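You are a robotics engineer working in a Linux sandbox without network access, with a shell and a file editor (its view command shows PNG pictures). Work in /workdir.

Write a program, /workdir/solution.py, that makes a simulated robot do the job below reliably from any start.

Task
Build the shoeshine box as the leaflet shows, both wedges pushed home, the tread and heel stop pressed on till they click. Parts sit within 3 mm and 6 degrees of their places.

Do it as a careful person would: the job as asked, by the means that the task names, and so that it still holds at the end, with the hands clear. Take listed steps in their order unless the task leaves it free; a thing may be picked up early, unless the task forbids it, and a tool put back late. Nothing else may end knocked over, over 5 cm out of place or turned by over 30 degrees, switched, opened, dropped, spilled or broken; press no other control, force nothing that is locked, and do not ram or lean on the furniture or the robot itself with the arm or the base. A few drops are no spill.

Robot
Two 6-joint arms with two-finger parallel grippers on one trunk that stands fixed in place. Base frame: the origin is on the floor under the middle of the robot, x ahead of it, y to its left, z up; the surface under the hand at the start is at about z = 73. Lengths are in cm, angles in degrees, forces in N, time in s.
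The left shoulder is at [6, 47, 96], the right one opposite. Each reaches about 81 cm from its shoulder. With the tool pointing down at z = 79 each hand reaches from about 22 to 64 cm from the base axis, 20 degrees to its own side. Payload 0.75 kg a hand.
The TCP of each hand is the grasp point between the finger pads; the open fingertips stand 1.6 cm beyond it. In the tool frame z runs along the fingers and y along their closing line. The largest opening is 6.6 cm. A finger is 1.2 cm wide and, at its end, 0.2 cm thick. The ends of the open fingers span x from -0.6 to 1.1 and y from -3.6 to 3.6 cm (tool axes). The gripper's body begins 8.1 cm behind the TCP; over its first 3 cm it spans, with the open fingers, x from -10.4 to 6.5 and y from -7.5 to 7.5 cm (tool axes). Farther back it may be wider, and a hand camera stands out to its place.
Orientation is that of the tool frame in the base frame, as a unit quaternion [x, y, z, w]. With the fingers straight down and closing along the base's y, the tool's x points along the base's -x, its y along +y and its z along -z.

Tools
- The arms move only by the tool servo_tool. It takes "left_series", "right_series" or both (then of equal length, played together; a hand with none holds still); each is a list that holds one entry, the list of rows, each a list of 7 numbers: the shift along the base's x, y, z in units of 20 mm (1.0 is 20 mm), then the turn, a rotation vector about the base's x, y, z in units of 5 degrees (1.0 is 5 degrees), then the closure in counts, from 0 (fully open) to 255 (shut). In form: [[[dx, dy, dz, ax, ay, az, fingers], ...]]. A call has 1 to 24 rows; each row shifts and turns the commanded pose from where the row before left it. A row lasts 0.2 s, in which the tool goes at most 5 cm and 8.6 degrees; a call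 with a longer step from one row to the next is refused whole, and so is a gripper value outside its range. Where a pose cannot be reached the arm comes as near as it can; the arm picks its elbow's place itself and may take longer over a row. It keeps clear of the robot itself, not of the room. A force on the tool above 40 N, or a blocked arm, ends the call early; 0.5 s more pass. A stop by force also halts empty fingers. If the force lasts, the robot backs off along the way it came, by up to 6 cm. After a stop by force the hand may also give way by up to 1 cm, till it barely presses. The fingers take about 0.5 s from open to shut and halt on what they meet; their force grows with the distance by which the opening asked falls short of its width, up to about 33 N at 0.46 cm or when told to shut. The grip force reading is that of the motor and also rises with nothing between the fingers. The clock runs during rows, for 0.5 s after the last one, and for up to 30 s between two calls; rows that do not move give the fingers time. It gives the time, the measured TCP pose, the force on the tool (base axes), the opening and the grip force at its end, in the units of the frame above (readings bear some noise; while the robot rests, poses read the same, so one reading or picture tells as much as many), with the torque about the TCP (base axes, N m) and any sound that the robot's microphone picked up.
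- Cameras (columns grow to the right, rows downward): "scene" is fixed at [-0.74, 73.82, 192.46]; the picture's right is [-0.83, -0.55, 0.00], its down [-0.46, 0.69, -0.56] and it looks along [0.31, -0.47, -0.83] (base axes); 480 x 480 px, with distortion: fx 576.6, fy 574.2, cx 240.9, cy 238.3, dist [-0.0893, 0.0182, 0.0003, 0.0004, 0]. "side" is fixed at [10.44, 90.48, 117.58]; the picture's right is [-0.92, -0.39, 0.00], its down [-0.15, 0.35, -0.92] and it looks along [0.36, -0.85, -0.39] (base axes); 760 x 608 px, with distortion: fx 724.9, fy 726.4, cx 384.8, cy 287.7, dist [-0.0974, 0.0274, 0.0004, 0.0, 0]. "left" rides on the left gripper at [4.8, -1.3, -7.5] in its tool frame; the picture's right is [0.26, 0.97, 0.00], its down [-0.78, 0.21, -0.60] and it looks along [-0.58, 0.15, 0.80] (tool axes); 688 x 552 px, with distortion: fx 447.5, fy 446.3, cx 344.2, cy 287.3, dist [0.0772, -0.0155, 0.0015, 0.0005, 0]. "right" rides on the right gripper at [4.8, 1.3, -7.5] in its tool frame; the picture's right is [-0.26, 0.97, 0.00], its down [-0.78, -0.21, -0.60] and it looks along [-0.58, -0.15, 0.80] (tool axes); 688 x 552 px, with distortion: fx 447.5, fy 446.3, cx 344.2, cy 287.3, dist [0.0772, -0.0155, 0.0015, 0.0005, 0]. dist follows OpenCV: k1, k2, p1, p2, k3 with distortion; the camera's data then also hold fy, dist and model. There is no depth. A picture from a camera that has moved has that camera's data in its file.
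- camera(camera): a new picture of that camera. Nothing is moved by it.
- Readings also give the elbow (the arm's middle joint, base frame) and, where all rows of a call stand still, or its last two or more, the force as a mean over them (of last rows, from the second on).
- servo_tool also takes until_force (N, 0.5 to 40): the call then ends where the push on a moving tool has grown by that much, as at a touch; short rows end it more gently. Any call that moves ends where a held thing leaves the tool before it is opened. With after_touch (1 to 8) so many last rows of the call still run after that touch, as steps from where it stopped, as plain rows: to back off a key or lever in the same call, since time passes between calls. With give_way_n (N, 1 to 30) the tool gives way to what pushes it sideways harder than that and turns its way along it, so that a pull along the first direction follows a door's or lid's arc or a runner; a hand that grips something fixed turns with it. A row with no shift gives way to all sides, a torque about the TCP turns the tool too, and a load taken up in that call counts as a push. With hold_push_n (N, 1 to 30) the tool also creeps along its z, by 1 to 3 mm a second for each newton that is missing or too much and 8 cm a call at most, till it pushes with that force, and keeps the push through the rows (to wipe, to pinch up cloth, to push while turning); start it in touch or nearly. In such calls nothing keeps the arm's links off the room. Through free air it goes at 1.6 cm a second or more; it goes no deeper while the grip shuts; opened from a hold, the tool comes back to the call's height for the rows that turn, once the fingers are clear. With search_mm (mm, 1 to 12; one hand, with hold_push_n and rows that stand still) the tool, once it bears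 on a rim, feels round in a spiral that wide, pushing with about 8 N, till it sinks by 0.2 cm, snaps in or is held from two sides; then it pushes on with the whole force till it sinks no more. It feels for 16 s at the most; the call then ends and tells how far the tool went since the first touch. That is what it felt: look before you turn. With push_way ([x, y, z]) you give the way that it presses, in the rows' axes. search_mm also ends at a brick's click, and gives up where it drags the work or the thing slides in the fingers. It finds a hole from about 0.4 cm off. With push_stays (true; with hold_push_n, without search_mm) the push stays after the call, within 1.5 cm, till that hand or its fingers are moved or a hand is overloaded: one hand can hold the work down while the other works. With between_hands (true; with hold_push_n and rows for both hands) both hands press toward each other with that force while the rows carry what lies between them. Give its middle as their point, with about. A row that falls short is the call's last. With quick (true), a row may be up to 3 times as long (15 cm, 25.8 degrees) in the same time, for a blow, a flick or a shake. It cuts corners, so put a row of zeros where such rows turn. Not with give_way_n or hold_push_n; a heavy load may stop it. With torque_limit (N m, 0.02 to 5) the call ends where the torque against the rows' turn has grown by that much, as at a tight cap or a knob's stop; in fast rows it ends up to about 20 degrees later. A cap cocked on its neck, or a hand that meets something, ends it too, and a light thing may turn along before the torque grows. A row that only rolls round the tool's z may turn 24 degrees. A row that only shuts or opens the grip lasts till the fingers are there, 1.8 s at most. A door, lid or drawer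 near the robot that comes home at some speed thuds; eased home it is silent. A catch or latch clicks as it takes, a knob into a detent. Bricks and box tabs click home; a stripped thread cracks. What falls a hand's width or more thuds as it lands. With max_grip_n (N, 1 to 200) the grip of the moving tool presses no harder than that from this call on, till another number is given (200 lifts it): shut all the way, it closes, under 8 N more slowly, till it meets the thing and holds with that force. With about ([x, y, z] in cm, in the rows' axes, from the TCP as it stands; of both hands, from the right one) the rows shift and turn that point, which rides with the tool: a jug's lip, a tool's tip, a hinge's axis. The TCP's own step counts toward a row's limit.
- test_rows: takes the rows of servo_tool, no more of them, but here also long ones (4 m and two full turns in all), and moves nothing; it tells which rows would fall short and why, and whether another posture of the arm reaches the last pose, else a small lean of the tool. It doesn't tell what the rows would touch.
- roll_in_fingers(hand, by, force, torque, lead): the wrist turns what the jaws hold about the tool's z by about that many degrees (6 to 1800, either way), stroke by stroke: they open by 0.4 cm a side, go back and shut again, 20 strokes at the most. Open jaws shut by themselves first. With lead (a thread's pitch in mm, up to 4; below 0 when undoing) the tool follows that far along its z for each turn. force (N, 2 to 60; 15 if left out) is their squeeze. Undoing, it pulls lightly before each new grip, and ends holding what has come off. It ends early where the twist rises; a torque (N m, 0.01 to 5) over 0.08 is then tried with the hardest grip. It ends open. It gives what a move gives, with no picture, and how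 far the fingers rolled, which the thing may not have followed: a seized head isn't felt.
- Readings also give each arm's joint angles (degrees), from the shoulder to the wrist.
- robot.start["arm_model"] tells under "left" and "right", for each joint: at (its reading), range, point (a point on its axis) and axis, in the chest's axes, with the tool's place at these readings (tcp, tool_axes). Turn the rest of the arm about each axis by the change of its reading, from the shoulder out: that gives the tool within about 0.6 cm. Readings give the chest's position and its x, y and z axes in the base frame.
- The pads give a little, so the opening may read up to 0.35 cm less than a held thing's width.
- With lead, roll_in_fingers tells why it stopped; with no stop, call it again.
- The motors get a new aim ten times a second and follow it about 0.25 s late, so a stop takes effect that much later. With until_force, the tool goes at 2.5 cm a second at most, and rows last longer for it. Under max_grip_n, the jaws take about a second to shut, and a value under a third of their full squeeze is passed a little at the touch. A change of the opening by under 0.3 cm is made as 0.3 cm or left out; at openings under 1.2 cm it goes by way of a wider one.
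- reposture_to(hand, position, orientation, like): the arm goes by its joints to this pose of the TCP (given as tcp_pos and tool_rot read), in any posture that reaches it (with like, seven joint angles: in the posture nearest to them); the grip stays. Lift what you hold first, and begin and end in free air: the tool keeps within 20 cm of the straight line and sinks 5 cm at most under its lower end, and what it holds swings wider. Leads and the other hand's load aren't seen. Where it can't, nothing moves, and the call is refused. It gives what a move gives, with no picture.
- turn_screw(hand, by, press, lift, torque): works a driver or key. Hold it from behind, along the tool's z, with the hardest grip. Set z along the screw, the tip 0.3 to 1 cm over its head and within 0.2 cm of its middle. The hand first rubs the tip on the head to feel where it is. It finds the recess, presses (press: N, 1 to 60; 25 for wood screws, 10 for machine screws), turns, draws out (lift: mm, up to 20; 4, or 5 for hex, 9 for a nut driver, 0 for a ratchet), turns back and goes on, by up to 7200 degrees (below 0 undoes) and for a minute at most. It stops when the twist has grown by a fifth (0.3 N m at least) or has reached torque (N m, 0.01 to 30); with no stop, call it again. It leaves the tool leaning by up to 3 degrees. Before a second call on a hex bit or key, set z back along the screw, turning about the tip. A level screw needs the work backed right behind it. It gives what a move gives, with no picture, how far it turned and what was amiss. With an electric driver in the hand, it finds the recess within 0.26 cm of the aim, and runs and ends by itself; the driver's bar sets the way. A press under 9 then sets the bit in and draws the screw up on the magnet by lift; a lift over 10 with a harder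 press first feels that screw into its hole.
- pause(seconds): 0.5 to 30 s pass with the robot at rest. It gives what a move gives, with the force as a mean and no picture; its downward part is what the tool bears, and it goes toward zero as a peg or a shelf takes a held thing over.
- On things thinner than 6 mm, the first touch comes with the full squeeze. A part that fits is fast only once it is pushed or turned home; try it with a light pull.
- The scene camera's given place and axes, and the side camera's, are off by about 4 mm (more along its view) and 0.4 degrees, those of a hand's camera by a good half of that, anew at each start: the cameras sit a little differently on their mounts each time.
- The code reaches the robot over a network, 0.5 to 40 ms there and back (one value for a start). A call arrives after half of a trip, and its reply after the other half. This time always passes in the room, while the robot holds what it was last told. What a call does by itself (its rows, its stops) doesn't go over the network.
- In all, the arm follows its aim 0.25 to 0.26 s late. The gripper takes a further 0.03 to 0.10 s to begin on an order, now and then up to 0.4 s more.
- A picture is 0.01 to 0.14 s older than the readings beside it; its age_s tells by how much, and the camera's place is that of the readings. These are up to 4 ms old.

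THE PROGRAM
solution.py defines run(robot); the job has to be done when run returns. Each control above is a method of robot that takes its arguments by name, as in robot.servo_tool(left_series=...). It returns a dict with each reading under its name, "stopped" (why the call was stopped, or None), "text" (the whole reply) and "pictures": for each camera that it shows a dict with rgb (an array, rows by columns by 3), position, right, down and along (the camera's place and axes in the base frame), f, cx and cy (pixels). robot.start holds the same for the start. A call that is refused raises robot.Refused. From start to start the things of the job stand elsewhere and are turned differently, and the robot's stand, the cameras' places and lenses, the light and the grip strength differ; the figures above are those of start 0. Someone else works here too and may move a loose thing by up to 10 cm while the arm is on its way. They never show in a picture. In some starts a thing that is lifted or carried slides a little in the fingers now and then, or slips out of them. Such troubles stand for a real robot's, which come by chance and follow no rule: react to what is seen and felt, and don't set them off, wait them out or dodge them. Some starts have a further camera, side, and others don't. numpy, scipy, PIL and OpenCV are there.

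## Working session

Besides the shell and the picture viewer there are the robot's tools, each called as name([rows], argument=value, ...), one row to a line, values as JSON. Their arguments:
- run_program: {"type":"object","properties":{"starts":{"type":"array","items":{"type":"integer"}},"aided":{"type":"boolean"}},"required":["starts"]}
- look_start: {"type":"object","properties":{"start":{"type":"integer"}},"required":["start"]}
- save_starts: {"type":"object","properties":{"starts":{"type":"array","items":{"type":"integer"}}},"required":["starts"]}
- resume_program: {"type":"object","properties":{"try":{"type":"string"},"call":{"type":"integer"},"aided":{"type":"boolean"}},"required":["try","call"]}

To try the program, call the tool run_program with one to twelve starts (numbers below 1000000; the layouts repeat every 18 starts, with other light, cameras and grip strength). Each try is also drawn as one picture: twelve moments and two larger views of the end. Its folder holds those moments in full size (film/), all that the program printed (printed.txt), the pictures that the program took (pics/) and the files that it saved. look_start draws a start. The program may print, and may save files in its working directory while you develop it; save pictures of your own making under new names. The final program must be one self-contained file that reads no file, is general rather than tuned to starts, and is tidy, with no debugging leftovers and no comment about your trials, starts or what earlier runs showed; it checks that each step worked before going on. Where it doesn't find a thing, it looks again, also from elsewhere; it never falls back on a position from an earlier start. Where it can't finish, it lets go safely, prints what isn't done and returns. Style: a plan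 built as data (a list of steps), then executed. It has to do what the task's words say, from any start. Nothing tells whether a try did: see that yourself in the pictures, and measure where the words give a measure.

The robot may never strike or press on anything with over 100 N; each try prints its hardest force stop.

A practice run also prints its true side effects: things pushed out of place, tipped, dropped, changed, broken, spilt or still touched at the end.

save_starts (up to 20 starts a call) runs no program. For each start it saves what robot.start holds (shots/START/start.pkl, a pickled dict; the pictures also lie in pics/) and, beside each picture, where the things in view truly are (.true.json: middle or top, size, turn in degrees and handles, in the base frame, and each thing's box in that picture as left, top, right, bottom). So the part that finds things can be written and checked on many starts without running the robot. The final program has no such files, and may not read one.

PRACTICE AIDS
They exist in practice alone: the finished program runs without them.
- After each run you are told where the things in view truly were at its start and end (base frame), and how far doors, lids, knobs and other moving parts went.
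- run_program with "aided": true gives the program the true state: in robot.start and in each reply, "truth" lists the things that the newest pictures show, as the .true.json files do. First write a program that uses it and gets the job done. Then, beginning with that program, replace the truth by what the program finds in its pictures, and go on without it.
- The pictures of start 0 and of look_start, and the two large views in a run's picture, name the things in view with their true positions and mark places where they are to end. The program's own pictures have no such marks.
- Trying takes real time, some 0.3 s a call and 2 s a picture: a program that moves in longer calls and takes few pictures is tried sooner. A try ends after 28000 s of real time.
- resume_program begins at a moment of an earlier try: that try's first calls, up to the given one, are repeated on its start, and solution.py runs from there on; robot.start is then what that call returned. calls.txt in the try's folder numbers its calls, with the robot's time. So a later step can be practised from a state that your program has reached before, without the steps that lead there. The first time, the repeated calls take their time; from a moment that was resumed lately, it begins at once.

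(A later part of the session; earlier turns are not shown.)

```bash
cd /workdir; wc -l src/*; cat src/55_making_room.py
```

```text
   174 src/00_geometry.py
   194 src/10_parts.py
    69 src/15_body.py
   383 src/20_vision.py
   397 src/25_finding.py
   167 src/30_motion.py
   344 src/40_planning.py
   351 src/50_workshop.py
   381 src/55_making_room.py
   485 src/60_assembly.py
    98 src/65_pressing.py
    79 src/70_plan.py
  3122 total


# ---------------------------------------------------------------- moving loose parts about

AWKWARD, EASY_ENOUGH, HARD, HOPELESS, EXTRA_MOVE = 8, 16, 32, 90, 10
PUT_DOWN = {
    END: [(0, 0, 0, 4), (90, 0, 0, 8)], SIDE: [(0, 0, 0, 0), (90, 0, 0, 8)], DIVIDER: [(0, 0, 0, 0), (90, 0, 0, 8)],
    **dict.fromkeys((BRIDGE, FOOTREST), [(0, 0, 0, 0)] * 4 + [(0, 55, 0, 6), (0, -55, 0, 6)]),
    WEDGE: [(0, 0, 0, 0)] * 4 + [(roll, tilt, 0, 3) for roll in (0, 90, -90) for tilt in (-20, 20)],
    PILLAR: [(0, 0, 0, 0), (90, 0, 0, 5)],
    TREAD: [(0, 0, 0, 3)] * 2 + [(0, 0, -72, 6), (0, 0, 72, 6)],
    HEEL: [(90, 0, 0, 0), (90, 22, 0, 2), (180, 0, 0, 0)],
}
cheapness = itemgetter(0)


def transfer_costs(shop, arm, kind, pose, shifts, things, choices=None):
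    """For each grasp, the cost of holding a part in a pose, and the twin of that pose in which it is least."""
    poses = pose @ kind.twins
    costs = hold_costs(shop.scene, arm, choices or GRASPS[kind], poses, shifts, things)
    return costs.min(0), poses[costs.argmin(0)]


@dataclass
class Transfer:
    """A way to move a part: the poses in which the grasp takes it and gives it."""
    cost: float = np.inf
    arm: Arm = None
    grasp: Grasp = None
    start: np.ndarray = None
    end: np.ndarray = None


def best_transfer(shop, part, pose, shifts, around=None):
    """The cheapest way to bring a part to a pose, with these things around."""
    kind, best = part.kind, Transfer()
    around = shop.scene.but(part) if around is None else around
    legs = ((part.pose, [LIFT * Z], around + [part]), (pose, shifts, around + [Thing(kind, pose)]))
    for arm in shop.arms:
        rough = sum(transfer_costs(shop, arm, kind, p, s, None)[0] for p, s, _ in legs) + [g.cost for g in GRASPS[kind]]
        choices = [GRASPS[kind][k] for k in np.argsort(rough)[:2400 // len(kind.twins)] if rough[k] < best.cost]
        if choices:
            (taking, starts), (giving, ends) = (transfer_costs(shop, arm, kind, *leg, choices) for leg in legs)
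            costs = taking + giving + [grasp.cost for grasp in choices]
            g = costs.argmin()
            if costs[g] < best.cost:
                best = Transfer(costs[g], arm, choices[g], starts[g], ends[g])
    return best


def rename(arm, end, pose):
    """Counts the held part as that twin of itself which has this pose where it would have had the end pose."""
    twin = inverse(end) @ pose
    arm.held.pose, arm.grasp = arm.held.pose @ twin, arm.grasp @ twin


def pick_up(shop, part, transfer, pose):
    """Takes a part, so that the transfer ends with it in this pose."""
    part.pose = transfer.start
    note(" grasp", transfer.arm.side, part.kind.name, transfer.cost, transfer.grasp.width, (transfer.start @ transfer.grasp.pose)[:3, 2], (transfer.end @ transfer.grasp.pose)[:3, 2], transfer.arm.solve(transfer.end @ transfer.grasp.pose))
    shop.take(transfer.arm, part, transfer.grasp)
    rename(transfer.arm, transfer.end, pose)


def best_relay(shop, part, pose, shifts):
    """The cheapest way for one hand to pass a board to the other in the air, which then brings it to a pose.

    Returns the whole cost and the two transfers.
    """
    kind, around, random = part.kind, shop.scene.but(part), np.random.default_rng(0)
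    airs = frame(Rotation.random(3000, random).as_matrix(), random.uniform((30, -12, 88), (46, 18, 104), (3000, 3)))
    airs, own, best = airs @ frame(place=-kind.middle), [grasp.cost for grasp in GRASPS[kind]], (np.inf, None, None)

    def options(arm, there, passing):
        costs, twins = transfer_costs(shop, arm, kind, there, passing, around + [Thing(kind, there)])
        kept = np.argsort(costs + own)[:20]
        choices = [GRASPS[kind][g] for g in kept]
        return choices, twins[kept], hold_costs(shop.scene, arm, choices, airs, []) + (costs + own)[kept]

    def sweep(arm, tool):
        """The arm's postures as the hand comes or leaves, and what they cost."""
        q = arm.solve(np.array([backed(tool, far, 0) for far in (0, 4.5, STANDOFF)]))
        return q, strain(q).max()

    for giver, taker in (shop.arms, shop.arms[::-1]):
        gives, starts, first = options(giver, part.pose, [LIFT * Z])
        takes, ends, second = options(taker, pose, shifts)
        costs = np.nan_to_num(first[:, :, None] + second[:, None], nan=np.inf, posinf=np.inf) + EXTRA_MOVE
        for k, g, t in zip(*np.unravel_index(np.argsort(costs, None)[:600], costs.shape)):
            if not costs[k, g, t] < best[0]:
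                break
            (one, strained), (two, more) = sweep(giver, airs[k] @ gives[g].pose), sweep(taker, airs[k] @ takes[t].pose)
            cost = costs[k, g, t] + strained + more
            if (cost < best[0] and ball_gap(bulk(giver, one), np.vstack(bulk(taker, two))).min() > 0.5
                    and shop.scene.gaps(specks(carry(airs[k], kind.skin)), around) > 3.5
                    and min(shop.scene.room(a, q, WIDEST, around).min() for a, q in ((giver, one), (taker, two))) > 2):
                best = (cost, Transfer(cost, giver, gives[g], starts[g], airs[k]),
                        Transfer(cost, taker, takes[t], airs[k], ends[t]))
    return best


def relay(shop, part, first, second, pose):
    pick_up(shop, part, first, first.end)
    note(" relay", second.arm.side, second.grasp.width, first.end[:3, 3], (first.end @ second.grasp.pose)[:3, 2], second.arm.solve(first.end @ second.grasp.pose), second.arm.solve(second.end @ second.grasp.pose))
    shop.hand_over(first.arm, first.end, second.grasp)
    rename(second.arm, second.end, pose)


def gap_between(things, others):
    skin = np.vstack([thing.skin for thing in things])
    return min((other.distance(skin).min() for other in others), default=np.inf)


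def free_places(shop, part):
    """Poses in which a part can be let go safely and out of the way, the poses that it settles into, and costs.

    The table of put-downs gives the roll that it settles into, its tilts from that about x and y, and a cost.
    """
    kind, random, count = part.kind, np.random.default_rng(0), 12000
    others = shop.scene.but(part) + [ghost for ghost in shop.reserved if ghost.kind is not kind]
    ways = PUT_DOWN.get(kind, [(0, 0, 0, 0)])
    rests = np.array([[kind.resting(turn(Y, y) @ turn(X, roll + x)), kind.resting(turn(X, roll))]
                      for roll, x, y, _ in ways])
    picks, some_yaws = random.integers(len(ways), size=count), 90 * random.integers(0, 4, count)
    spots = at(*random.uniform((23, -50), (62, 45), (count, 2)).T, 0,
               np.where(np.arange(count) % 2, random.uniform(0, 360, count), some_yaws))
    poses, settled, dislike = spots @ rests[picks, 0], spots @ rests[picks, 1], np.array(ways)[picks, 3]
    points = carry(settled, np.vstack([kind.skin[::len(kind.skin) // 20 + 1], kind.hull[::len(kind.hull) // 24 + 1]]))
    plan, surroundings = table_plan(others), shop.scene.surroundings
    gap = plan(points).min(1)
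    kept = np.flatnonzero((gap > 1.3) & (table_plan([], surroundings.top)(points).min(1) > 0.3))[:500]
    points = carry(settled[kept], np.vstack([kind.skin, (kind.skin + kind.middle) / 2]))
    gap[kept] = plan(points).min(1)
    kept = kept[(gap[kept] > 1.3) & (surroundings.distance(points).min(1) > 1)]
    stands = [Thing(kind, tray.pose @ at(-4.5, -4, 2.4, yaw)) for tray in shop.scene.of(TRAY) if kind is TREAD
              for yaw in (0, 20, 70, 90, 110, 160)]
    own = np.reshape([thing.pose for thing in stands + shop.reserved if thing.kind is kind and gap_between(
        [thing], [other for other in others if other.kind is not TRAY]) > 0.7], (-1, 4, 4))
    return (np.vstack([poses[kept], own]), np.vstack([settled[kept], own]),
            np.r_[dislike[kept] + 1.2 * np.maximum(4 - gap[kept], 0), np.zeros(len(own))])


def rough_costs(shop, kind, places, leg):
    """For each place, about what it costs to move a part between there and the pose of a leg."""
    totals = [np.full(len(places), np.inf)]
    for arm in shop.arms:
        costs = transfer_costs(shop, arm, kind, *leg)[0] + [grasp.cost for grasp in GRASPS[kind]]
        kept = [g for g in np.argsort(costs)[:70] if np.isfinite(costs[g])]
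        for twin in kind.twins[::len(kind.twins) // 8 + 1] if kept and len(places) else ():
            held = hold_costs(shop.scene, arm, [GRASPS[kind][g] for g in kept], places @ twin, [])
            totals.append((held + costs[kept]).min(1))
    return np.min(totals, 0)


def detour_costs(shop, kind, places, settled, costs, leg):
    """For each place, the cost of bringing a part from there to the pose of a leg, with up to two more stops."""
    def table(arm, poses):
        return np.array([transfer_costs(shop, arm, kind, pose, [3 * Z], leg[2] + [Thing(kind, pose)])[0]
                         for pose in poses])

    own = np.array([grasp.cost for grasp in GRASPS[kind]])
    taking = np.array([table(arm, settled) + own for arm in shop.arms])
    giving, tilted = taking - own, (places != settled).any((1, 2))
    if tilted.any():
        giving[:, tilted] = [table(arm, places[tilted]) for arm in shop.arms]
    onward = last = np.array([transfer_costs(shop, arm, kind, *leg)[0] for arm in shop.arms])
    for _ in range(2):
        rests = (taking + onward[:, None]).min((0, 2))
        onward = np.minimum(last, (giving + (EXTRA_MOVE + costs + rests)[:, None]).min(1))
    return (taking + onward[:, None]).min((0, 2))


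def best_stop(shop, part, pose, shifts, then, waiting):
    """The best place to put a part down, such that it can be brought from there to a pose with things then around.

    It is kept away from the waiting parts. Returns the whole cost, the transfer there, and the poses in which
    the part is let go and settles.
    """
    kind, (places, settled, costs) = part.kind, free_places(shop, part)
    if waiting and len(places):
        costs = costs + 2 * np.maximum(6 - table_plan(waiting)(carry(settled, kind.hull)).min(1), 0)
    firsts = costs + rough_costs(shop, kind, places, (part.pose, [LIFT * Z], shop.scene.things))

    def search(seconds, exact):
        best, rough = (np.inf, None, None, None), firsts + seconds
        for tries in range(min(len(places), 100)):
            k = rough.argmin()
            if not rough[k] < best[0] - 1 or (tries > 24 and best[1]):
                break
            first = best_transfer(shop, part, places[k], [3 * Z])
            if first.arm:
                whole = costs[k] + first.cost + exact(Thing(kind, settled[k]), seconds[k])
                best = min(best, (whole, first, places[k], settled[k]), key=cheapness)
            unlike = np.abs(places - places[k])[:, :3].max((1, 2))
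            rough += 3 * (unlike < 1.2) + (unlike < 5) * (not first.arm)
            rough[k] = np.inf
        return best

    leg = (pose, shifts, then)
    straight = search(rough_costs(shop, kind, settled, leg), lambda there, _: best_transfer(shop, there, *leg).cost)
    if straight[0] < HARD or np.isinf(firsts).all():
        return straight
    rarity = np.unique(places[:, 2, :3].round(2), axis=0, return_inverse=True, return_counts=True)
    some = np.argsort(np.random.default_rng(0).random(len(places)) * rarity[2][rarity[1].ravel()] * (1 + costs))[:130]
    detours = np.full(len(places), HOPELESS - 30.0)
    detours[some] = np.minimum(detour_costs(shop, kind, places[some], settled[some], costs[some], leg), detours[some])
    roundabout = search(detours, lambda there, cost: cost + min(taking_cost(shop, there, then), 30))
    return min(straight, roundabout, key=cheapness)


def put_away(shop, arm):
    """Sets down what an arm holds, on the best free place that it reaches with the grasp that it has.

    At worst the part is let go as it hangs in the upright hand, just over the table.
    """
    part, scene = arm.held, shop.scene
    places, _, cramped = free_places(shop, part)
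    spots = at(*places[:, :2, 3].T, yaw=shop.chance.uniform(0, 360, len(places)))
    hanging = part.kind.resting(turn(Y, 180) @ arm.grasp[:3, :3])
    ways = [(places @ twin, 0) for twin in part.kind.twins] + [(spots @ at(z=z) @ hanging, 40 + 5 * z) for z in (0, 1)]
    poses, cramped = np.vstack([way for way, _ in ways]), np.concatenate([cramped + cost for _, cost in ways])
    held, far = [arm.hold], np.linalg.norm(poses[:, :3, 3] - part.middle, axis=1)
    costs = hold_costs(scene, arm, held, poses, [])[:, 0] + cramped + far / 10
    for some in np.array_split(np.argsort(costs), len(costs) // 100 + 1):
        whole = costs[some] + hold_costs(scene, arm, held, poses[some], [], scene.but(part))[:, 0]
        if np.isfinite(whole).any():
            return shop.set_down(arm, poses[some[whole.argmin()]])
    raise Trouble(f"there is no place to put the {part.kind.name} down")


def empty_hands(shop, but=None):
    for arm in shop.arms:
        if arm.held and arm is not but:
            put_away(shop, arm)


def first_touch(part, point, way):
    line = point - np.arange(part.kind.reach, 0, -0.05)[:, None] * way
    return line[np.argmax(part.distance(line) < 0.05)]


def best_rake(shop, part):
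    """The best way to slide a part into the open, by a push from behind or with the fingertips on top of it.

    Returns the arm, its pose at the touch, the way it comes, the shift, and the small parts that are in the way.
    """
    small = [other for other in shop.loose(*SMALL_KINDS) if other is not part and other not in lying_on(shop, part)]
    solid, firm = shop.scene.but(part, *small, *lying_on(shop, part)), table_plan([], shop.scene.surroundings.top)
    across = part.pose[:3, 1] if abs(part.pose[2, 1]) < 0.7 else part.pose[:3, 2]
    ways = turn(Z, np.arange(0, 360, 90 if part.kind.reach > 5 else 30)) @ unit(across * (1, 1, 0))
    options, best = [], (np.inf,)

    def meets(moved, others):
        return gap_between(moved, others) < min(0.5, gap_between([part], others) - 0.2)

    for way, far in itertools.product(ways, (1.5, 2.2, 3, 4.5, 6, 9, 13)):
        moved = [Thing(part.kind, shifted(part.pose, way * far * k / 3)) for k in (1, 2, 3)]
        if not meets(moved, solid) and firm(moved[-1].middle) > min(2, firm(part.middle) - 0.4):
            hit = [other for other in small if meets(moved, [other])]
            around = solid + [other for other in small if other not in hit]
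            short = Thing(part.kind, shifted(part.pose, way * (far - 0.6)))
            after = max(taking_cost(shop, there, around) for there in (short, moved[-1]))
            lengthwise = part.kind.reach > 5 and abs(way @ across) < 0.3
            options.append((after + far / 3 + 4 * len(hit) + 4 * lengthwise, way, far, hit))
    for cost, way, far, hit in sorted(options, key=cheapness):
        touches = [(first_touch(part, np.r_[part.middle[:2], part.skin[:, 2].min() + 0.6], way), way, 0)]
        if part.kind.reach > 5 and np.ptp(part.skin[:, 2]) < 2:
            touches.append((first_touch(part, part.middle, -Z), -Z, 5))
        for arm, (point, coming, dislike) in itertools.product(shop.arms, touches):
            if cost + dislike < best[0]:
                poke, pose = best_poke(shop.scene, arm, part, point, coming, way * far)
                best = min(best, (cost + dislike + poke, arm, pose, coming, way * far, hit), key=cheapness)
    return best[1:]


def rake(shop, part, arm, pose, coming, shift):
    note(" rake", part.kind.name, arm.side, coming, shift)
    rig, start, riders = shop.rig, shifted(pose, -1.2 * coming), lying_on(shop, part)
    pressed, stroke = shifted(pose, 0.3 * coming * Z), shift - 0.8 * coming[2] * unit(shift)
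    rig.grip(arm, 0)
    shop.travel(arm, backed(start))
    rig.settle(arm, backed(start, 1.8), within=(0.15, 0.15, 0.3), tries=3)
    rig.settle(arm, start, within=(0.2, 0.2, 0.12), step=0.5, tries=3)
    path = [rig.line(arm, pressed, 0.3), rig.line(arm, shifted(pressed, stroke), 0.3, pressed)]
    rig.follow(arm, np.vstack(path), dwell=2)
    note("  raked", twist_to(shifted(pressed, shift), arm.tool), rig.reply[arm.side + "_wrist_force"])
    rig.slide(arm, shifted(arm.tool, -0.9 * coming), 0.4)
    rig.slide(arm, backed(arm.tool), 0.8)
    for thing in [part, *riders]:
        thing.pose = shifted(thing.pose, shift)


def lying_on(shop, thing):
    return [other for other in shop.loose() if other is not thing and other.middle[2] > thing.middle[2] + 0.2
            and gap_between([other], [thing]) < 0.3]


def taking_cost(shop, part, around):
    return min(transfer_costs(shop, arm, part.kind, part.pose, [LIFT * Z], around + [part])[0].min()
               for arm in shop.arms)


def hindrance(shop, part, waiting):
    """A loose neighbour that keeps the hands from a part, if there is one."""
    near = [other for other in shop.loose(*SMALL_KINDS, FOOTREST, BRIDGE)
            if other not in (part, *waiting) and gap_between([other], [part]) < 8]
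    near.sort(key=lambda other: gap_between([other], [part]) + other.kind.reach / 5)
    now, alone = (min(taking_cost(shop, part, shop.scene.but(part, *gone)), 30) for gone in ([], near))
    if alone > now - 1:
        return None
    without = [taking_cost(shop, part, shop.scene.but(part, other)) for other in near]
    return near[np.argmin(without)] if min(without) < now - 1 else max(
        near, key=lambda other: taking_cost(shop, part, shop.scene.but(part, *near) + [other]))


def loosen(shop, part, waiting=()):
    """Makes one move that helps the hands to get at a part: takes a neighbour away, or rakes the part out."""
    neighbour = hindrance(shop, part, waiting)
    suffices = neighbour and neighbour.kind.reach <= part.kind.reach and taking_cost(shop, part, []) < AWKWARD
    push = None if suffices else best_rake(shop, part)
    if push and not push[-1]:
        rake(shop, part, *push[:-1])
        shop.inspect(part, 5)
    elif push or neighbour:
        move_aside(shop, push[-1][0] if push else neighbour, (*waiting, part))
    else:
        raise Trouble(f"no hand gets at the {part.kind.name}")


def draw_rack_out(shop, part):
    """Slides the rack a little, once at most, if a board in it stands too near the robot to be taken well."""
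    rack = shop.scene.of(RACK)[0]
    way, riders = rack.pose[:3, 1], lying_on(shop, rack)
    shift = 3 * way
    if shop.rack_drawn or part not in riders or STAND.distance(part.skin).min() > 3.5:
        return
    moved, others = Thing(RACK, shifted(rack.pose, shift)), shop.scene.but(rack, *riders)
    cheek = carry(rack.pose, np.array([0, CHEEKS[-8][0], 2.2]))
    pokes = [(*best_poke(shop.scene, arm, rack, cheek, way, shift), arm) for arm in shop.arms]
    cost, pose, arm = min(pokes, key=cheapness)
    note(" rack", cost, gap_between([moved], others))
    if np.isfinite(cost) and gap_between([moved], others) > 0.2:
        shop.rack_drawn = True
        rake(shop, rack, arm, pose, way, shift)
        shop.inspect(part, 3)


def fetch(shop, part, pose, shifts, then=None, waiting=()):
    """Uncovers a part and moves it about till a hand holds it with a grasp that can bring it to a pose.

    Given the things that will stand around then, the part is only put in a good place for that.
    """
    if part in waiting:
        raise Trouble(f"the {part.kind.name} is hemmed in")
    for other in lying_on(shop, part):
        move_aside(shop, other, (*waiting, part))
    shop.inspect(part)
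    draw_rack_out(shop, part)
    for moves in range(7):
        direct = Transfer() if then else best_transfer(shop, part, pose, shifts)
        if direct.cost < EASY_ENOUGH:
            return pick_up(shop, part, direct, pose)
        cost, transfer, place, settled = best_stop(shop, part, pose, shifts, then or shop.scene.but(part), waiting)
        note(" direct", direct.cost, "stop", cost, place is not None and place[:3, 3])
        if part.kind in (END, SIDE, DIVIDER) and not then and cost > EASY_ENOUGH:
            whole, first, second = best_relay(shop, part, pose, shifts)
            note(" relaying", whole)
            if whole < min(direct.cost, cost + 4):
                return relay(shop, part, first, second, pose)
        if direct.cost < cost + 4:
            return pick_up(shop, part, direct, pose)
        if not transfer:
            loosen(shop, part, waiting)
            continue
        pick_up(shop, part, transfer, place)
        shop.set_down(transfer.arm, place)
        part.pose = settled
        shop.inspect(part, 3)
        if then and (cost < HOPELESS or moves > 1):
            return None
    raise Trouble(f"no grasp takes the {part.kind.name} where it has to go")
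```

```bash
cd /workdir; cat src/40_planning.py
```

```text
# ---------------------------------------------------------------- ways to hold the parts

PAD = np.array([0.22, 0.0, 0.8])
TIP_CORNERS = np.array([(-0.35, 0, TIP), (0.8, 0, TIP)])
LEANS = np.arange(-60, 61, 7.5)


@dataclass
class Grasp:
    pose: np.ndarray
    width: float
    opening: float
    cost: float
    rise: float = 1.0


def pointing(way, closing, pad, lowest=None):
    """The tool pose with its pads' middle at a point, or raised from there till its fingertips end at a height."""
    way = unit(way - (way @ closing) * closing)
    pose = frame(np.c_[np.cross(closing, way), closing, way], pad)
    pose[:3, 3] -= pose[:3, :3] @ PAD
    if lowest is not None:
        pose[2, 3] += lowest - carry(pose, TIP_CORNERS)[:, 2].min()
    return pose


def grasps(closing, width, pads, lowest=None, leans=LEANS, gap=0.8, cost=0.0):
    """Grasps across one width at each pad point (x, y, z, cost), with every lean and both ways round."""
    return [Grasp(pointing(turn(closing, lean) @ -Z, sign * closing, pad[:3], lowest), width,
                  min(width + 2 * gap, WIDEST), cost + pad[3])
            for pad in pads for lean in leans for sign in (1, -1)]


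def spaced(offsets, height, cost_per_cm):
    return [(x, 0, height, abs(x) * cost_per_cm) for x in offsets]


def nipping(closing, width, middle, depth, cost=0.0):
    """Grasps from all round that end with the fingertips a little beyond a point."""
    choices = grasps(closing, width, [(*middle, 0)], leans=np.arange(-180, 180, 7.5), cost=cost)
    return [Grasp(g.pose @ at(z=PAD[2] - TIP + depth), g.width, g.opening, g.cost) for g in choices]


def laid_over(height, choices, roll=90):
    """Grasps that are given for a part as it lies rolled over, with its origin so high over the table."""
    return [replace(grasp, pose=frame(turn(X, -roll)) @ at(z=-height) @ grasp.pose) for grasp in choices]


def by_strips(width, middle, along, gap):
    """Grasps for a board that lies flat, across the strip between a notch and its end."""
    choices = grasps(X, width, [(x, -along, 0, 0) for x in (-middle, middle)], 0.1, LEANS[1:-1], gap, 6)
    return [replace(grasp, rise=0.0) for grasp in choices]


def by_faces(thickness, half_width, offsets):
    """Grasps for a flat part that has come to stand on its edge."""
    pads = [(x, -thickness / 2, half_width - 1.2, abs(x) / 2) for x in offsets]
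    return laid_over(0, grasps(Y, thickness, pads, leans=LEANS[::2], gap=0.6, cost=8))


GRASPS = {
    END: grasps(X, 3.0, [(0, 0, 15.6, 0)], leans=LEANS[1:-1]) + grasps(X, 3.0, [(0, 0, 15.6, 3)], leans=(-60, 60))
    + grasps(Y, 1.2, [(0, 0, 14.4, 0), (0, 0, 11.5, 0.5)])
    + laid_over(0.6, by_strips(1.3, 7.35, 5.4, 0.2) + grasps(X, 3.0, [(0, -15.2, 0, 0)], 0.1, cost=12)),
    SIDE: grasps(Y, 0.9, spaced((0, -1.5, 1.5, -6.5, 6.5), 5.4, 0.4))
    + grasps(Y, 0.9, spaced((0, -6.5, 6.5), 6.15, 0.4), gap=0.45, cost=2)
    + laid_over(0.45, by_strips(1.84, 13.08, 1.8, 0.35)),
    DIVIDER: grasps(Y, 0.9, spaced((0, -2, 2, -3.5, 3.5), 5.4, 0.3)) + laid_over(0.45, by_strips(1.3, 7.35, 1.8, 0.2)),
    BRIDGE: grasps(Y, 5.5, spaced((0, -1.5, 1.5, -3, 3), 0, 1), lowest=0.2) + by_faces(1.4, 2.75, (0, -4, 4)),
    WEDGE: grasps(Y, 1.0, [(-2.3, 0, 0, 0), (-0.8, 0, 0, 0)], lowest=0.2)
    + grasps(X, 5.6, [(0, 0, 0, 0)], lowest=0.15, leans=LEANS[4:-4], cost=4)
    + nipping(X, 5.6, (0, 0, 0.4), 0.1, 8) + nipping(X, 5.6, (0, 0, 0.4), -0.1, 10),
    PILLAR: nipping(Y, 3.0, (0, 0, 2.2), 0.9) + nipping(Y, 3.0, (0, 0, 2.9), 0.7, 1),
    FOOTREST: grasps(Y, 4.0, [(-1.0, 0, 0, 0)], lowest=0.18) + by_faces(1.2, 2.4, (0, -4, 4)),
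    TREAD: grasps(Y, 4.4, [(0, 0, 0, 0)], lowest=0.1) + grasps(Y, 4.4, [(0, 0, 0, 0)], lowest=0.3, gap=0.4, cost=3)
    + grasps(X, 6.2, [(0, 0, 0, 0)], lowest=0.1, cost=5) + nipping(X, 6.2, (0, 0, 0.35), 0.5, 12)
    + laid_over(0.8, grasps(Y, 4.4, [(0, 0, 0, 0)], 0.1, cost=3), 180),
    HEEL: nipping(X, 4.0, (0, 0, 0.8), 0.3) + nipping(X, 4.0, (0, 0, 0.85), 0.0, 2)
    + nipping(Y, 1.4, (0, 0, 0.7), 0.45, 1)
    + laid_over(0.7, grasps(Y, 1.4, [(0, -0.7, 0, 0)], 0.3, LEANS[6:-6], cost=5)),
}
STRIP_GRASPS = [grasp for tilt in (0, -12, 12) for grasp in grasps(
    turn(Y, tilt) @ X, 1.84, [(x, y, 0, abs(y) / 4) for x in (-13.08, 13.08) for y in (0, -2, 2)],
    0.55, LEANS[2:-2:2], 0.35, abs(tilt) / 4)]


# ---------------------------------------------------------------- room to move

PARK = np.array([-5, -25, 110, 0, 90, 0.0])
EASY_LOW, EASY_HIGH = np.array([-100, -50, 58, -90, 35, -150]), np.array([100, 45, 130, 90, 105, 150])
HARD_LOW, HARD_HIGH = np.array([-120, -75, 30, -150, 14, -168]), np.array([120, 64, 152, 150, 119, 168])
FAR, SHUNNED = 4.0, 25
LOW_SPOTS = np.array([(-0.35, 0, TIP, 0.04), (0.8, 0, TIP, 0.04), (5.5, 0, -8.0, 1.85), (-9.6, 0, -11.2, 3.25)])
POKES = np.array([turn(Z, a) @ turn(Y, 180 - lean) @ turn(Z, roll) for lean in (0, 15, 30, 45)
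                  for a in range(0, 360, 20 if lean else 360) for roll in range(0, 360, 20)])


def strain(q):
    """How near joint angles come to the arm's limits: 0 when easy, endless when beyond them."""
    over = np.maximum((EASY_LOW - q) / (EASY_LOW - HARD_LOW), (q - EASY_HIGH) / (HARD_HIGH - EASY_HIGH)).clip(0)
    return np.where((over <= 1).all(-1), 4 * (over ** 2).sum(-1), np.inf)


def placed(poses, balls):
    centres = carry(poses, balls[..., :3])
    return np.concatenate([centres, np.broadcast_to(balls[..., 3:], centres.shape[:-1] + (1,))], -1)


def specks(points):
    return np.c_[points, np.zeros(len(points))]


def ball_gap(balls, others):
    gaps = np.linalg.norm(balls[..., None, :3] - others[:, :3], axis=-1) - balls[..., None, 3] - others[:, 3]
    return gaps.min((-1, -2))


def gap_to_base(arm, balls):
    level = np.linalg.norm((balls[..., :3] - arm.linkage.shoulder)[..., :2], axis=-1) - 8.5
    return (np.hypot(level.clip(0), (balls[..., 2] - 97).clip(0)) + level.clip(None, 0) - balls[..., 3]).min(-1)


def crowding(arm, q, opening):
    """How far the hand, where the robot takes it to be, comes into the room that the robot keeps round its body."""
    hand = placed(arm.nominal.forward(q), hand_balls(arm.side, opening))
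    fingers = hand[..., :-len(HAND_BALLS), :3]
    slab = STAND.distance(fingers.reshape(-1, 3)).reshape(fingers.shape[:-1]).min(-1)
    return np.maximum(0.9 - slab, (3.6 - gap_to_base(arm, hand)) / 1.5).clip(0)


class Scene:
    """The things that have been found, whatever else stands about, and the tool poses that have led to trouble."""

    def __init__(self):
        self.things, self.surroundings, self.shunned = [], None, []

    def of(self, *kinds):
        return [thing for thing in self.things if thing.kind in kinds]

    def but(self, *things):
        return [thing for thing in self.things if thing not in things]

    def gaps(self, balls, things):
        """For each set of balls, the least gap to the things, the surroundings, the robot's stand and the table."""
        centres, radii = balls[..., :3].reshape(-1, 3), balls[..., 3].ravel()
        gap = np.minimum(centres[:, 2] - radii - TABLE, FAR)
        low, high = centres.min(0) - radii.max() - FAR, centres.max(0) + radii.max() + FAR
        for thing in [STAND, *things]:
            if (thing.middle + thing.kind.reach > low).all() and (thing.middle - thing.kind.reach < high).all():
                local = carry(inverse(thing.pose), centres)
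                near = (np.abs(local - thing.kind.middle) - thing.kind.half).max(1) - radii < gap
                gap[near] = np.minimum(gap[near], thing.kind.distance(local[near]) - radii[near])
        if self.surroundings is not None:
            gap = np.minimum(gap, self.surroundings.distance(centres) - radii)
        return gap.reshape(balls.shape[:-1]).min(-1)

    def room(self, arm, path, opening, things, load=None):
        """The gap round an arm, and round a load given as balls in the tool frame, at each of a path's postures."""
        tools = arm.linkage.forward(path)
        hand = placed(tools, hand_balls(arm.side, opening))
        parts = [hand, link_balls(arm.linkage, path)] + ([] if load is None else [placed(tools, load)])
        return np.minimum(self.gaps(np.concatenate(parts, -2), things), gap_to_base(arm, hand))


def bulk(arm, q):
    """Balls that take in a whole arm, with its fingers and what they hold, for keeping the arms apart."""
    extra = [(0, 0, -4.5, 5.5), (0, 0, -0.5, 4)]
    if arm.held:
        skin = carry(arm.grasp, arm.held.kind.skin)
        extra += [(*point, 2) for point in skin[np.unique(np.round(skin / 3), axis=0, return_index=True)[1]]]
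    hand = np.vstack([HAND_BALLS * (1, SIDES[arm.side], 1, 1), extra])
    return np.concatenate([placed(arm.linkage.forward(q), hand), link_balls(arm.linkage, q)], -2)


def stepped(arm, stops, pace=1.0):
    """A path that runs through joint angles in short steps."""
    pieces = []
    for start, end in zip(stops, stops[1:]):
        far = apart(*arm.linkage.forward(np.array([start, end])))[0]
        pieces.append(np.linspace(start, end, int(max(np.abs(end - start).max() / 4.5, far / 2.2) / pace) + 2)[1:])
    return np.vstack(pieces)


def way_out(arm, q, gaps, random):
    """Postures that lead from a cramped one up into the open, each step where there is most room."""
    stops = [q]
    while len(stops) < 16 and gaps(stops[-1][None]).min() < 2.5:
        tool = arm.linkage.forward(stops[-1])
        twists = random.normal((0, 0, 0.6, 0, 0, 0), (0.6, 0.6, 0.4, 1.5, 1.5, 1.5), (40, 6))
        near = arm.solve(motions(twists, tool[:3, 3]) @ tool)
        kept = np.isfinite(strain(near))
        if not kept.any():
            break
        room = -np.log(np.exp(-gaps(near[kept])).sum(1))
        stops.append(near[kept][np.argmax(room + 0.4 * twists[kept, 2] - strain(near[kept]) / 8)])
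    return stops


def route(scene, arm, goal, other):
    """A path of joint angles to the goal that keeps clear of all things and of the other arm, or None."""
    things, random = scene.but(arm.held, other.held), np.random.default_rng(0)
    load = specks(carry(arm.grasp, arm.held.kind.skin)) if arm.held else None
    opening, obstacle = max(arm.opening, WIDEST * (1 - arm.closure / 255)), bulk(other, other.q)

    inland = scene.surroundings.edge + 8 if arm.held else 0

    def gaps(path):
        return np.c_[scene.room(arm, path, opening, things, load), ball_gap(bulk(arm, path), obstacle) - 1.5]

    def risk(path):
        """The length of a path, in which steps count more where a load could fall far or out of reach."""
        x, _, z = carry(arm.linkage.forward(path) @ arm.grasp, arm.held.kind.middle[None])[:, 0].T
        return (1 + (inland - x).clip(0) + (x - 52).clip(0) / 3 + (z - 92).clip(0) / 5).sum()

    def risk_with_grazing(path):
        return risk(path) + 4 * ((FAR - gaps(path[::2])[:, 0]) ** 2).sum()

    def over(ends):
        """The simplest way from one posture to another that gains room on leaving them."""
        tools, end_gaps = arm.linkage.forward(ends), gaps(ends)

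        def free(path):
            if not np.isfinite(strain(path[1:-1])).all() and np.isfinite(strain(ends)).all():
                return False
            far = np.linalg.norm(arm.linkage.forward(path)[:, None, :3, 3] - tools[:, :3, 3], axis=-1)
            needed = np.minimum((end_gaps - 0.3 + 0.15 * far[..., None]).min(1), 1.8)
            return all((gaps(path[k::4]) >= needed[k::4]).all() for k in range(min(4, len(path))))

        def raised(k, lift, pull):
            inward = X if tools[k, 0, 3] < inland else unit((arm.linkage.shoulder - tools[k, :3, 3]) * (1, 1, 0))
            return arm.solve(shifted(tools[k], lift * Z + pull * inward))

        ways = [[]] + [[raised(0, a, a / 3), raised(1, b, b / 3)] for a, b in
                       ((3, 3), (7, 1), (1, 7), (7, 7), (13, 2), (2, 13), (13, 7), (7, 13), (13, 13), (20, 7), (7, 20))]
        for _ in range(150 if arm.held else 80):
            middle = ends.mean(0) + random.normal((0, -14, 0, 0, 0, 0), (14, 12, 14, 12, 12, 12))
            first, last = (raised(k, random.uniform(0, 12), random.uniform(0, 8)) for k in (0, 1))
            ways.append([first, middle, last])
        paths = (stepped(arm, [ends[0], *way, ends[1]]) for way in ways if np.isfinite(way).all())
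        if not arm.held:
            return next(filter(free, paths), None)
        return min(itertools.islice(filter(free, sorted(paths, key=risk)), 9), key=risk_with_grazing, default=None)

    path = over(np.array([arm.q, goal]))
    if path is not None:
        return path
    first, last = (np.array(way_out(arm, q, gaps, random)) for q in (arm.q, goal))
    if all((gaps(stops) >= np.minimum(gaps(stops[:1]) - 0.05, 0.4)).all() for stops in (first, last)):
        path = over(np.array([first[-1], last[-1]]))
    if path is not None:
        return np.vstack([stepped(arm, [arm.q, *first], 0.5), path, stepped(arm, [last[-1], *last[::-1]], 0.5)])
    return None


def backed(tool, far=4.5, rise=1.0):
    """Where the tool stands before it takes hold, and after it has let go: back along its axis, and rising."""
    return frame(place=far * unit(rise * Z - tool[..., :3, 2])) @ tool


def tightness(gap, least):
    return np.where(gap > least, 12 * np.maximum(0.35 - gap, 0), np.inf)


def hold_costs(scene, arm, choices, poses, shifts, things=None):
    """The cost of each grasp on a thing at each pose, if the hand must also pass the shifts and back away.

    Without things, only the arm's reach counts.
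    """
    tools, rises = poses[:, None] @ np.array([g.pose for g in choices]), np.array([[g.rise] for g in choices])
    stops = np.stack([tools, backed(tools, 2, rises), backed(tools, rise=rises), *(shifted(tools, s) for s in shifts)])
    q = arm.solve(stops)
    lean, roll = np.degrees(np.arccos(np.clip(-tools[..., 2, 2], -1, 1))), np.abs(tools[..., 2, 1])
    cost = strain(q).max(0) + (lean / 40) ** 2 + np.where(roll < 0.65, 6 * roll, np.inf)
    lowest = (tools[..., 2, :3] @ LOW_SPOTS[:, :3].T - LOW_SPOTS[:, 3]).min(-1) + tools[..., 2, 3]
    cost[(lean > 75) | (lowest < TABLE)] = np.inf
    for tool in scene.shunned:
        alike = np.abs((stops * tool)[..., 1:3].sum(-2)).min(-1) > 0.96
        cost += SHUNNED * (alike & (np.abs(stops - tool)[..., 3].max(-1) < 1.5)).any(0)
    if things is not None and np.isfinite(cost).any():
        kept = np.isfinite(cost)
        opened, shut = np.array([(grasp.opening, grasp.width) for grasp in choices])[kept.nonzero()[1]].T
        others = [thing for thing in things if np.abs(carry(poses[0], thing.kind.middle) - thing.middle).max() > 0.01]
        gap = np.min([scene.room(arm, stop[kept], opened, things if k < 3 else others) for k, stop in enumerate(q)], 0)
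        gap[scene.room(arm, q[0][kept], shut, others) < 0.04] = 0
        cost[kept] += tightness(gap, 0.04) + 10 * crowding(arm, q[0][kept], opened)
    return cost


def best_poke(scene, arm, part, point, way, shift, obstacle=None):
    """The cost and the best pose for shut fingertips to come along a way, touch a part at a point and shift it."""
    corners = carry(frame(POKES), [(x, y, 0) for x in (-0.57, 0.57) for y in (-0.2, 0.2)])
    ahead = corners @ way
    share = np.exp((ahead - ahead.max(1, keepdims=True)) / 0.08)
    touch = (corners * share[..., None]).sum(1) / share.sum(1)[:, None] * (1, 1, 0)
    touch += (ahead.max(1) - touch @ way)[:, None] * way
    poses = frame(POKES, point - POKES @ (PAD[0], 0, TIP) - touch)
    starts, ends = shifted(poses, -1.2 * way), shifted(poses, shift)
    q = arm.solve(np.stack([backed(starts), starts, ends, backed(ends)]))
    costs = (strain(q).max(0) + 6 * (1 - POKES[..., 2] @ unit(0.7 * way - Z)) + np.abs(q[1] - arm.q).max(1) / 150
             + 4 * np.abs(POKES[..., 2, 0] * way[2]))
    order = np.argsort(costs)[:np.isfinite(costs).sum()]
    for some in np.array_split(order, len(order) // 50 + 1) if len(order) else ():
        gap = np.minimum(scene.room(arm, q[:2, some], 0.0, scene.things),
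                         scene.room(arm, q[2:, some], 0.0, scene.but(part))).min(0)
        if obstacle is not None:
            gap = np.minimum(gap, ball_gap(bulk(arm, q[:, some]), obstacle).min(0) - 1)
        if gap.max() > 0.15:
            total = costs[some] + tightness(gap, 0.15) + 10 * crowding(arm, q[1, some], 0.0)
            return total.min(), poses[some[total.argmin()]]
    return np.inf, None


def vantages(scene, arm, obstacle, point, distances):
    """Postures, clear of all things, from which the arm's camera sees a point between and beyond its fingers."""
    bearings, slopes, rolls = range(0, 360, 20), (12, 27, 43, 60, 78), range(0, 360, 30)
    grid = np.array(list(itertools.product(bearings, slopes, distances, rolls)), float)
    sight = turn(Z, grid[:, 0]) @ turn(Y, 90 + grid[:, 1]) @ turn(Z, grid[:, 3])
    eye = frame(sight, point - grid[:, 2:3] * sight[..., 2])
    q = arm.solve(eye @ inverse(frame(turn(Y, -24), (4.8, 1.3 * arm.linkage.sign, -7.5))))
    cost = strain(q) + np.abs(q - arm.q).max(1) / 150
    q, cost = q.reshape(-1, 12, 6), np.nan_to_num(cost, nan=np.inf, posinf=np.inf).reshape(-1, 12)
    order = np.argsort(cost, 1)[:, :2]
    q, cost = np.take_along_axis(q, order[..., None], 1), np.take_along_axis(cost, order, 1)
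    kept = cost < 4
    if kept.any():
        kept[kept] = ((scene.room(arm, q[kept], WIDEST, scene.things) > 2) & (crowding(arm, q[kept], WIDEST) == 0)
                      & (ball_gap(bulk(arm, q[kept]), obstacle) > 3.5))
    if kept.any():
        between_fingers = placed(arm.linkage.forward(q[kept]), specks(FINGER_SKIN * (1, 0, 1)))
        kept[kept] = scene.gaps(between_fingers, scene.things) > 1.5
    kept[:, 1] &= ~kept[:, 0]
    return q[kept], cost[kept]


def telling(view, thing, things, pivot):
    """How much a view tells of a thing's pose about a pivot, as an information matrix."""
    points, ways, weight = outline(view, thing, things, 40)
    sight = points - view.eye
    pull = unit(np.cross(ways, sight)) * view.matrix[0, 0] / np.linalg.norm(sight, axis=1, keepdims=True)
    twists = np.c_[pull, np.cross(points - pivot, pull) / 6]
    weight = weight / (1 + (np.linalg.norm(points - pivot, axis=1) / 8) ** 2)
    return (twists.T * weight) @ twists / 4
```

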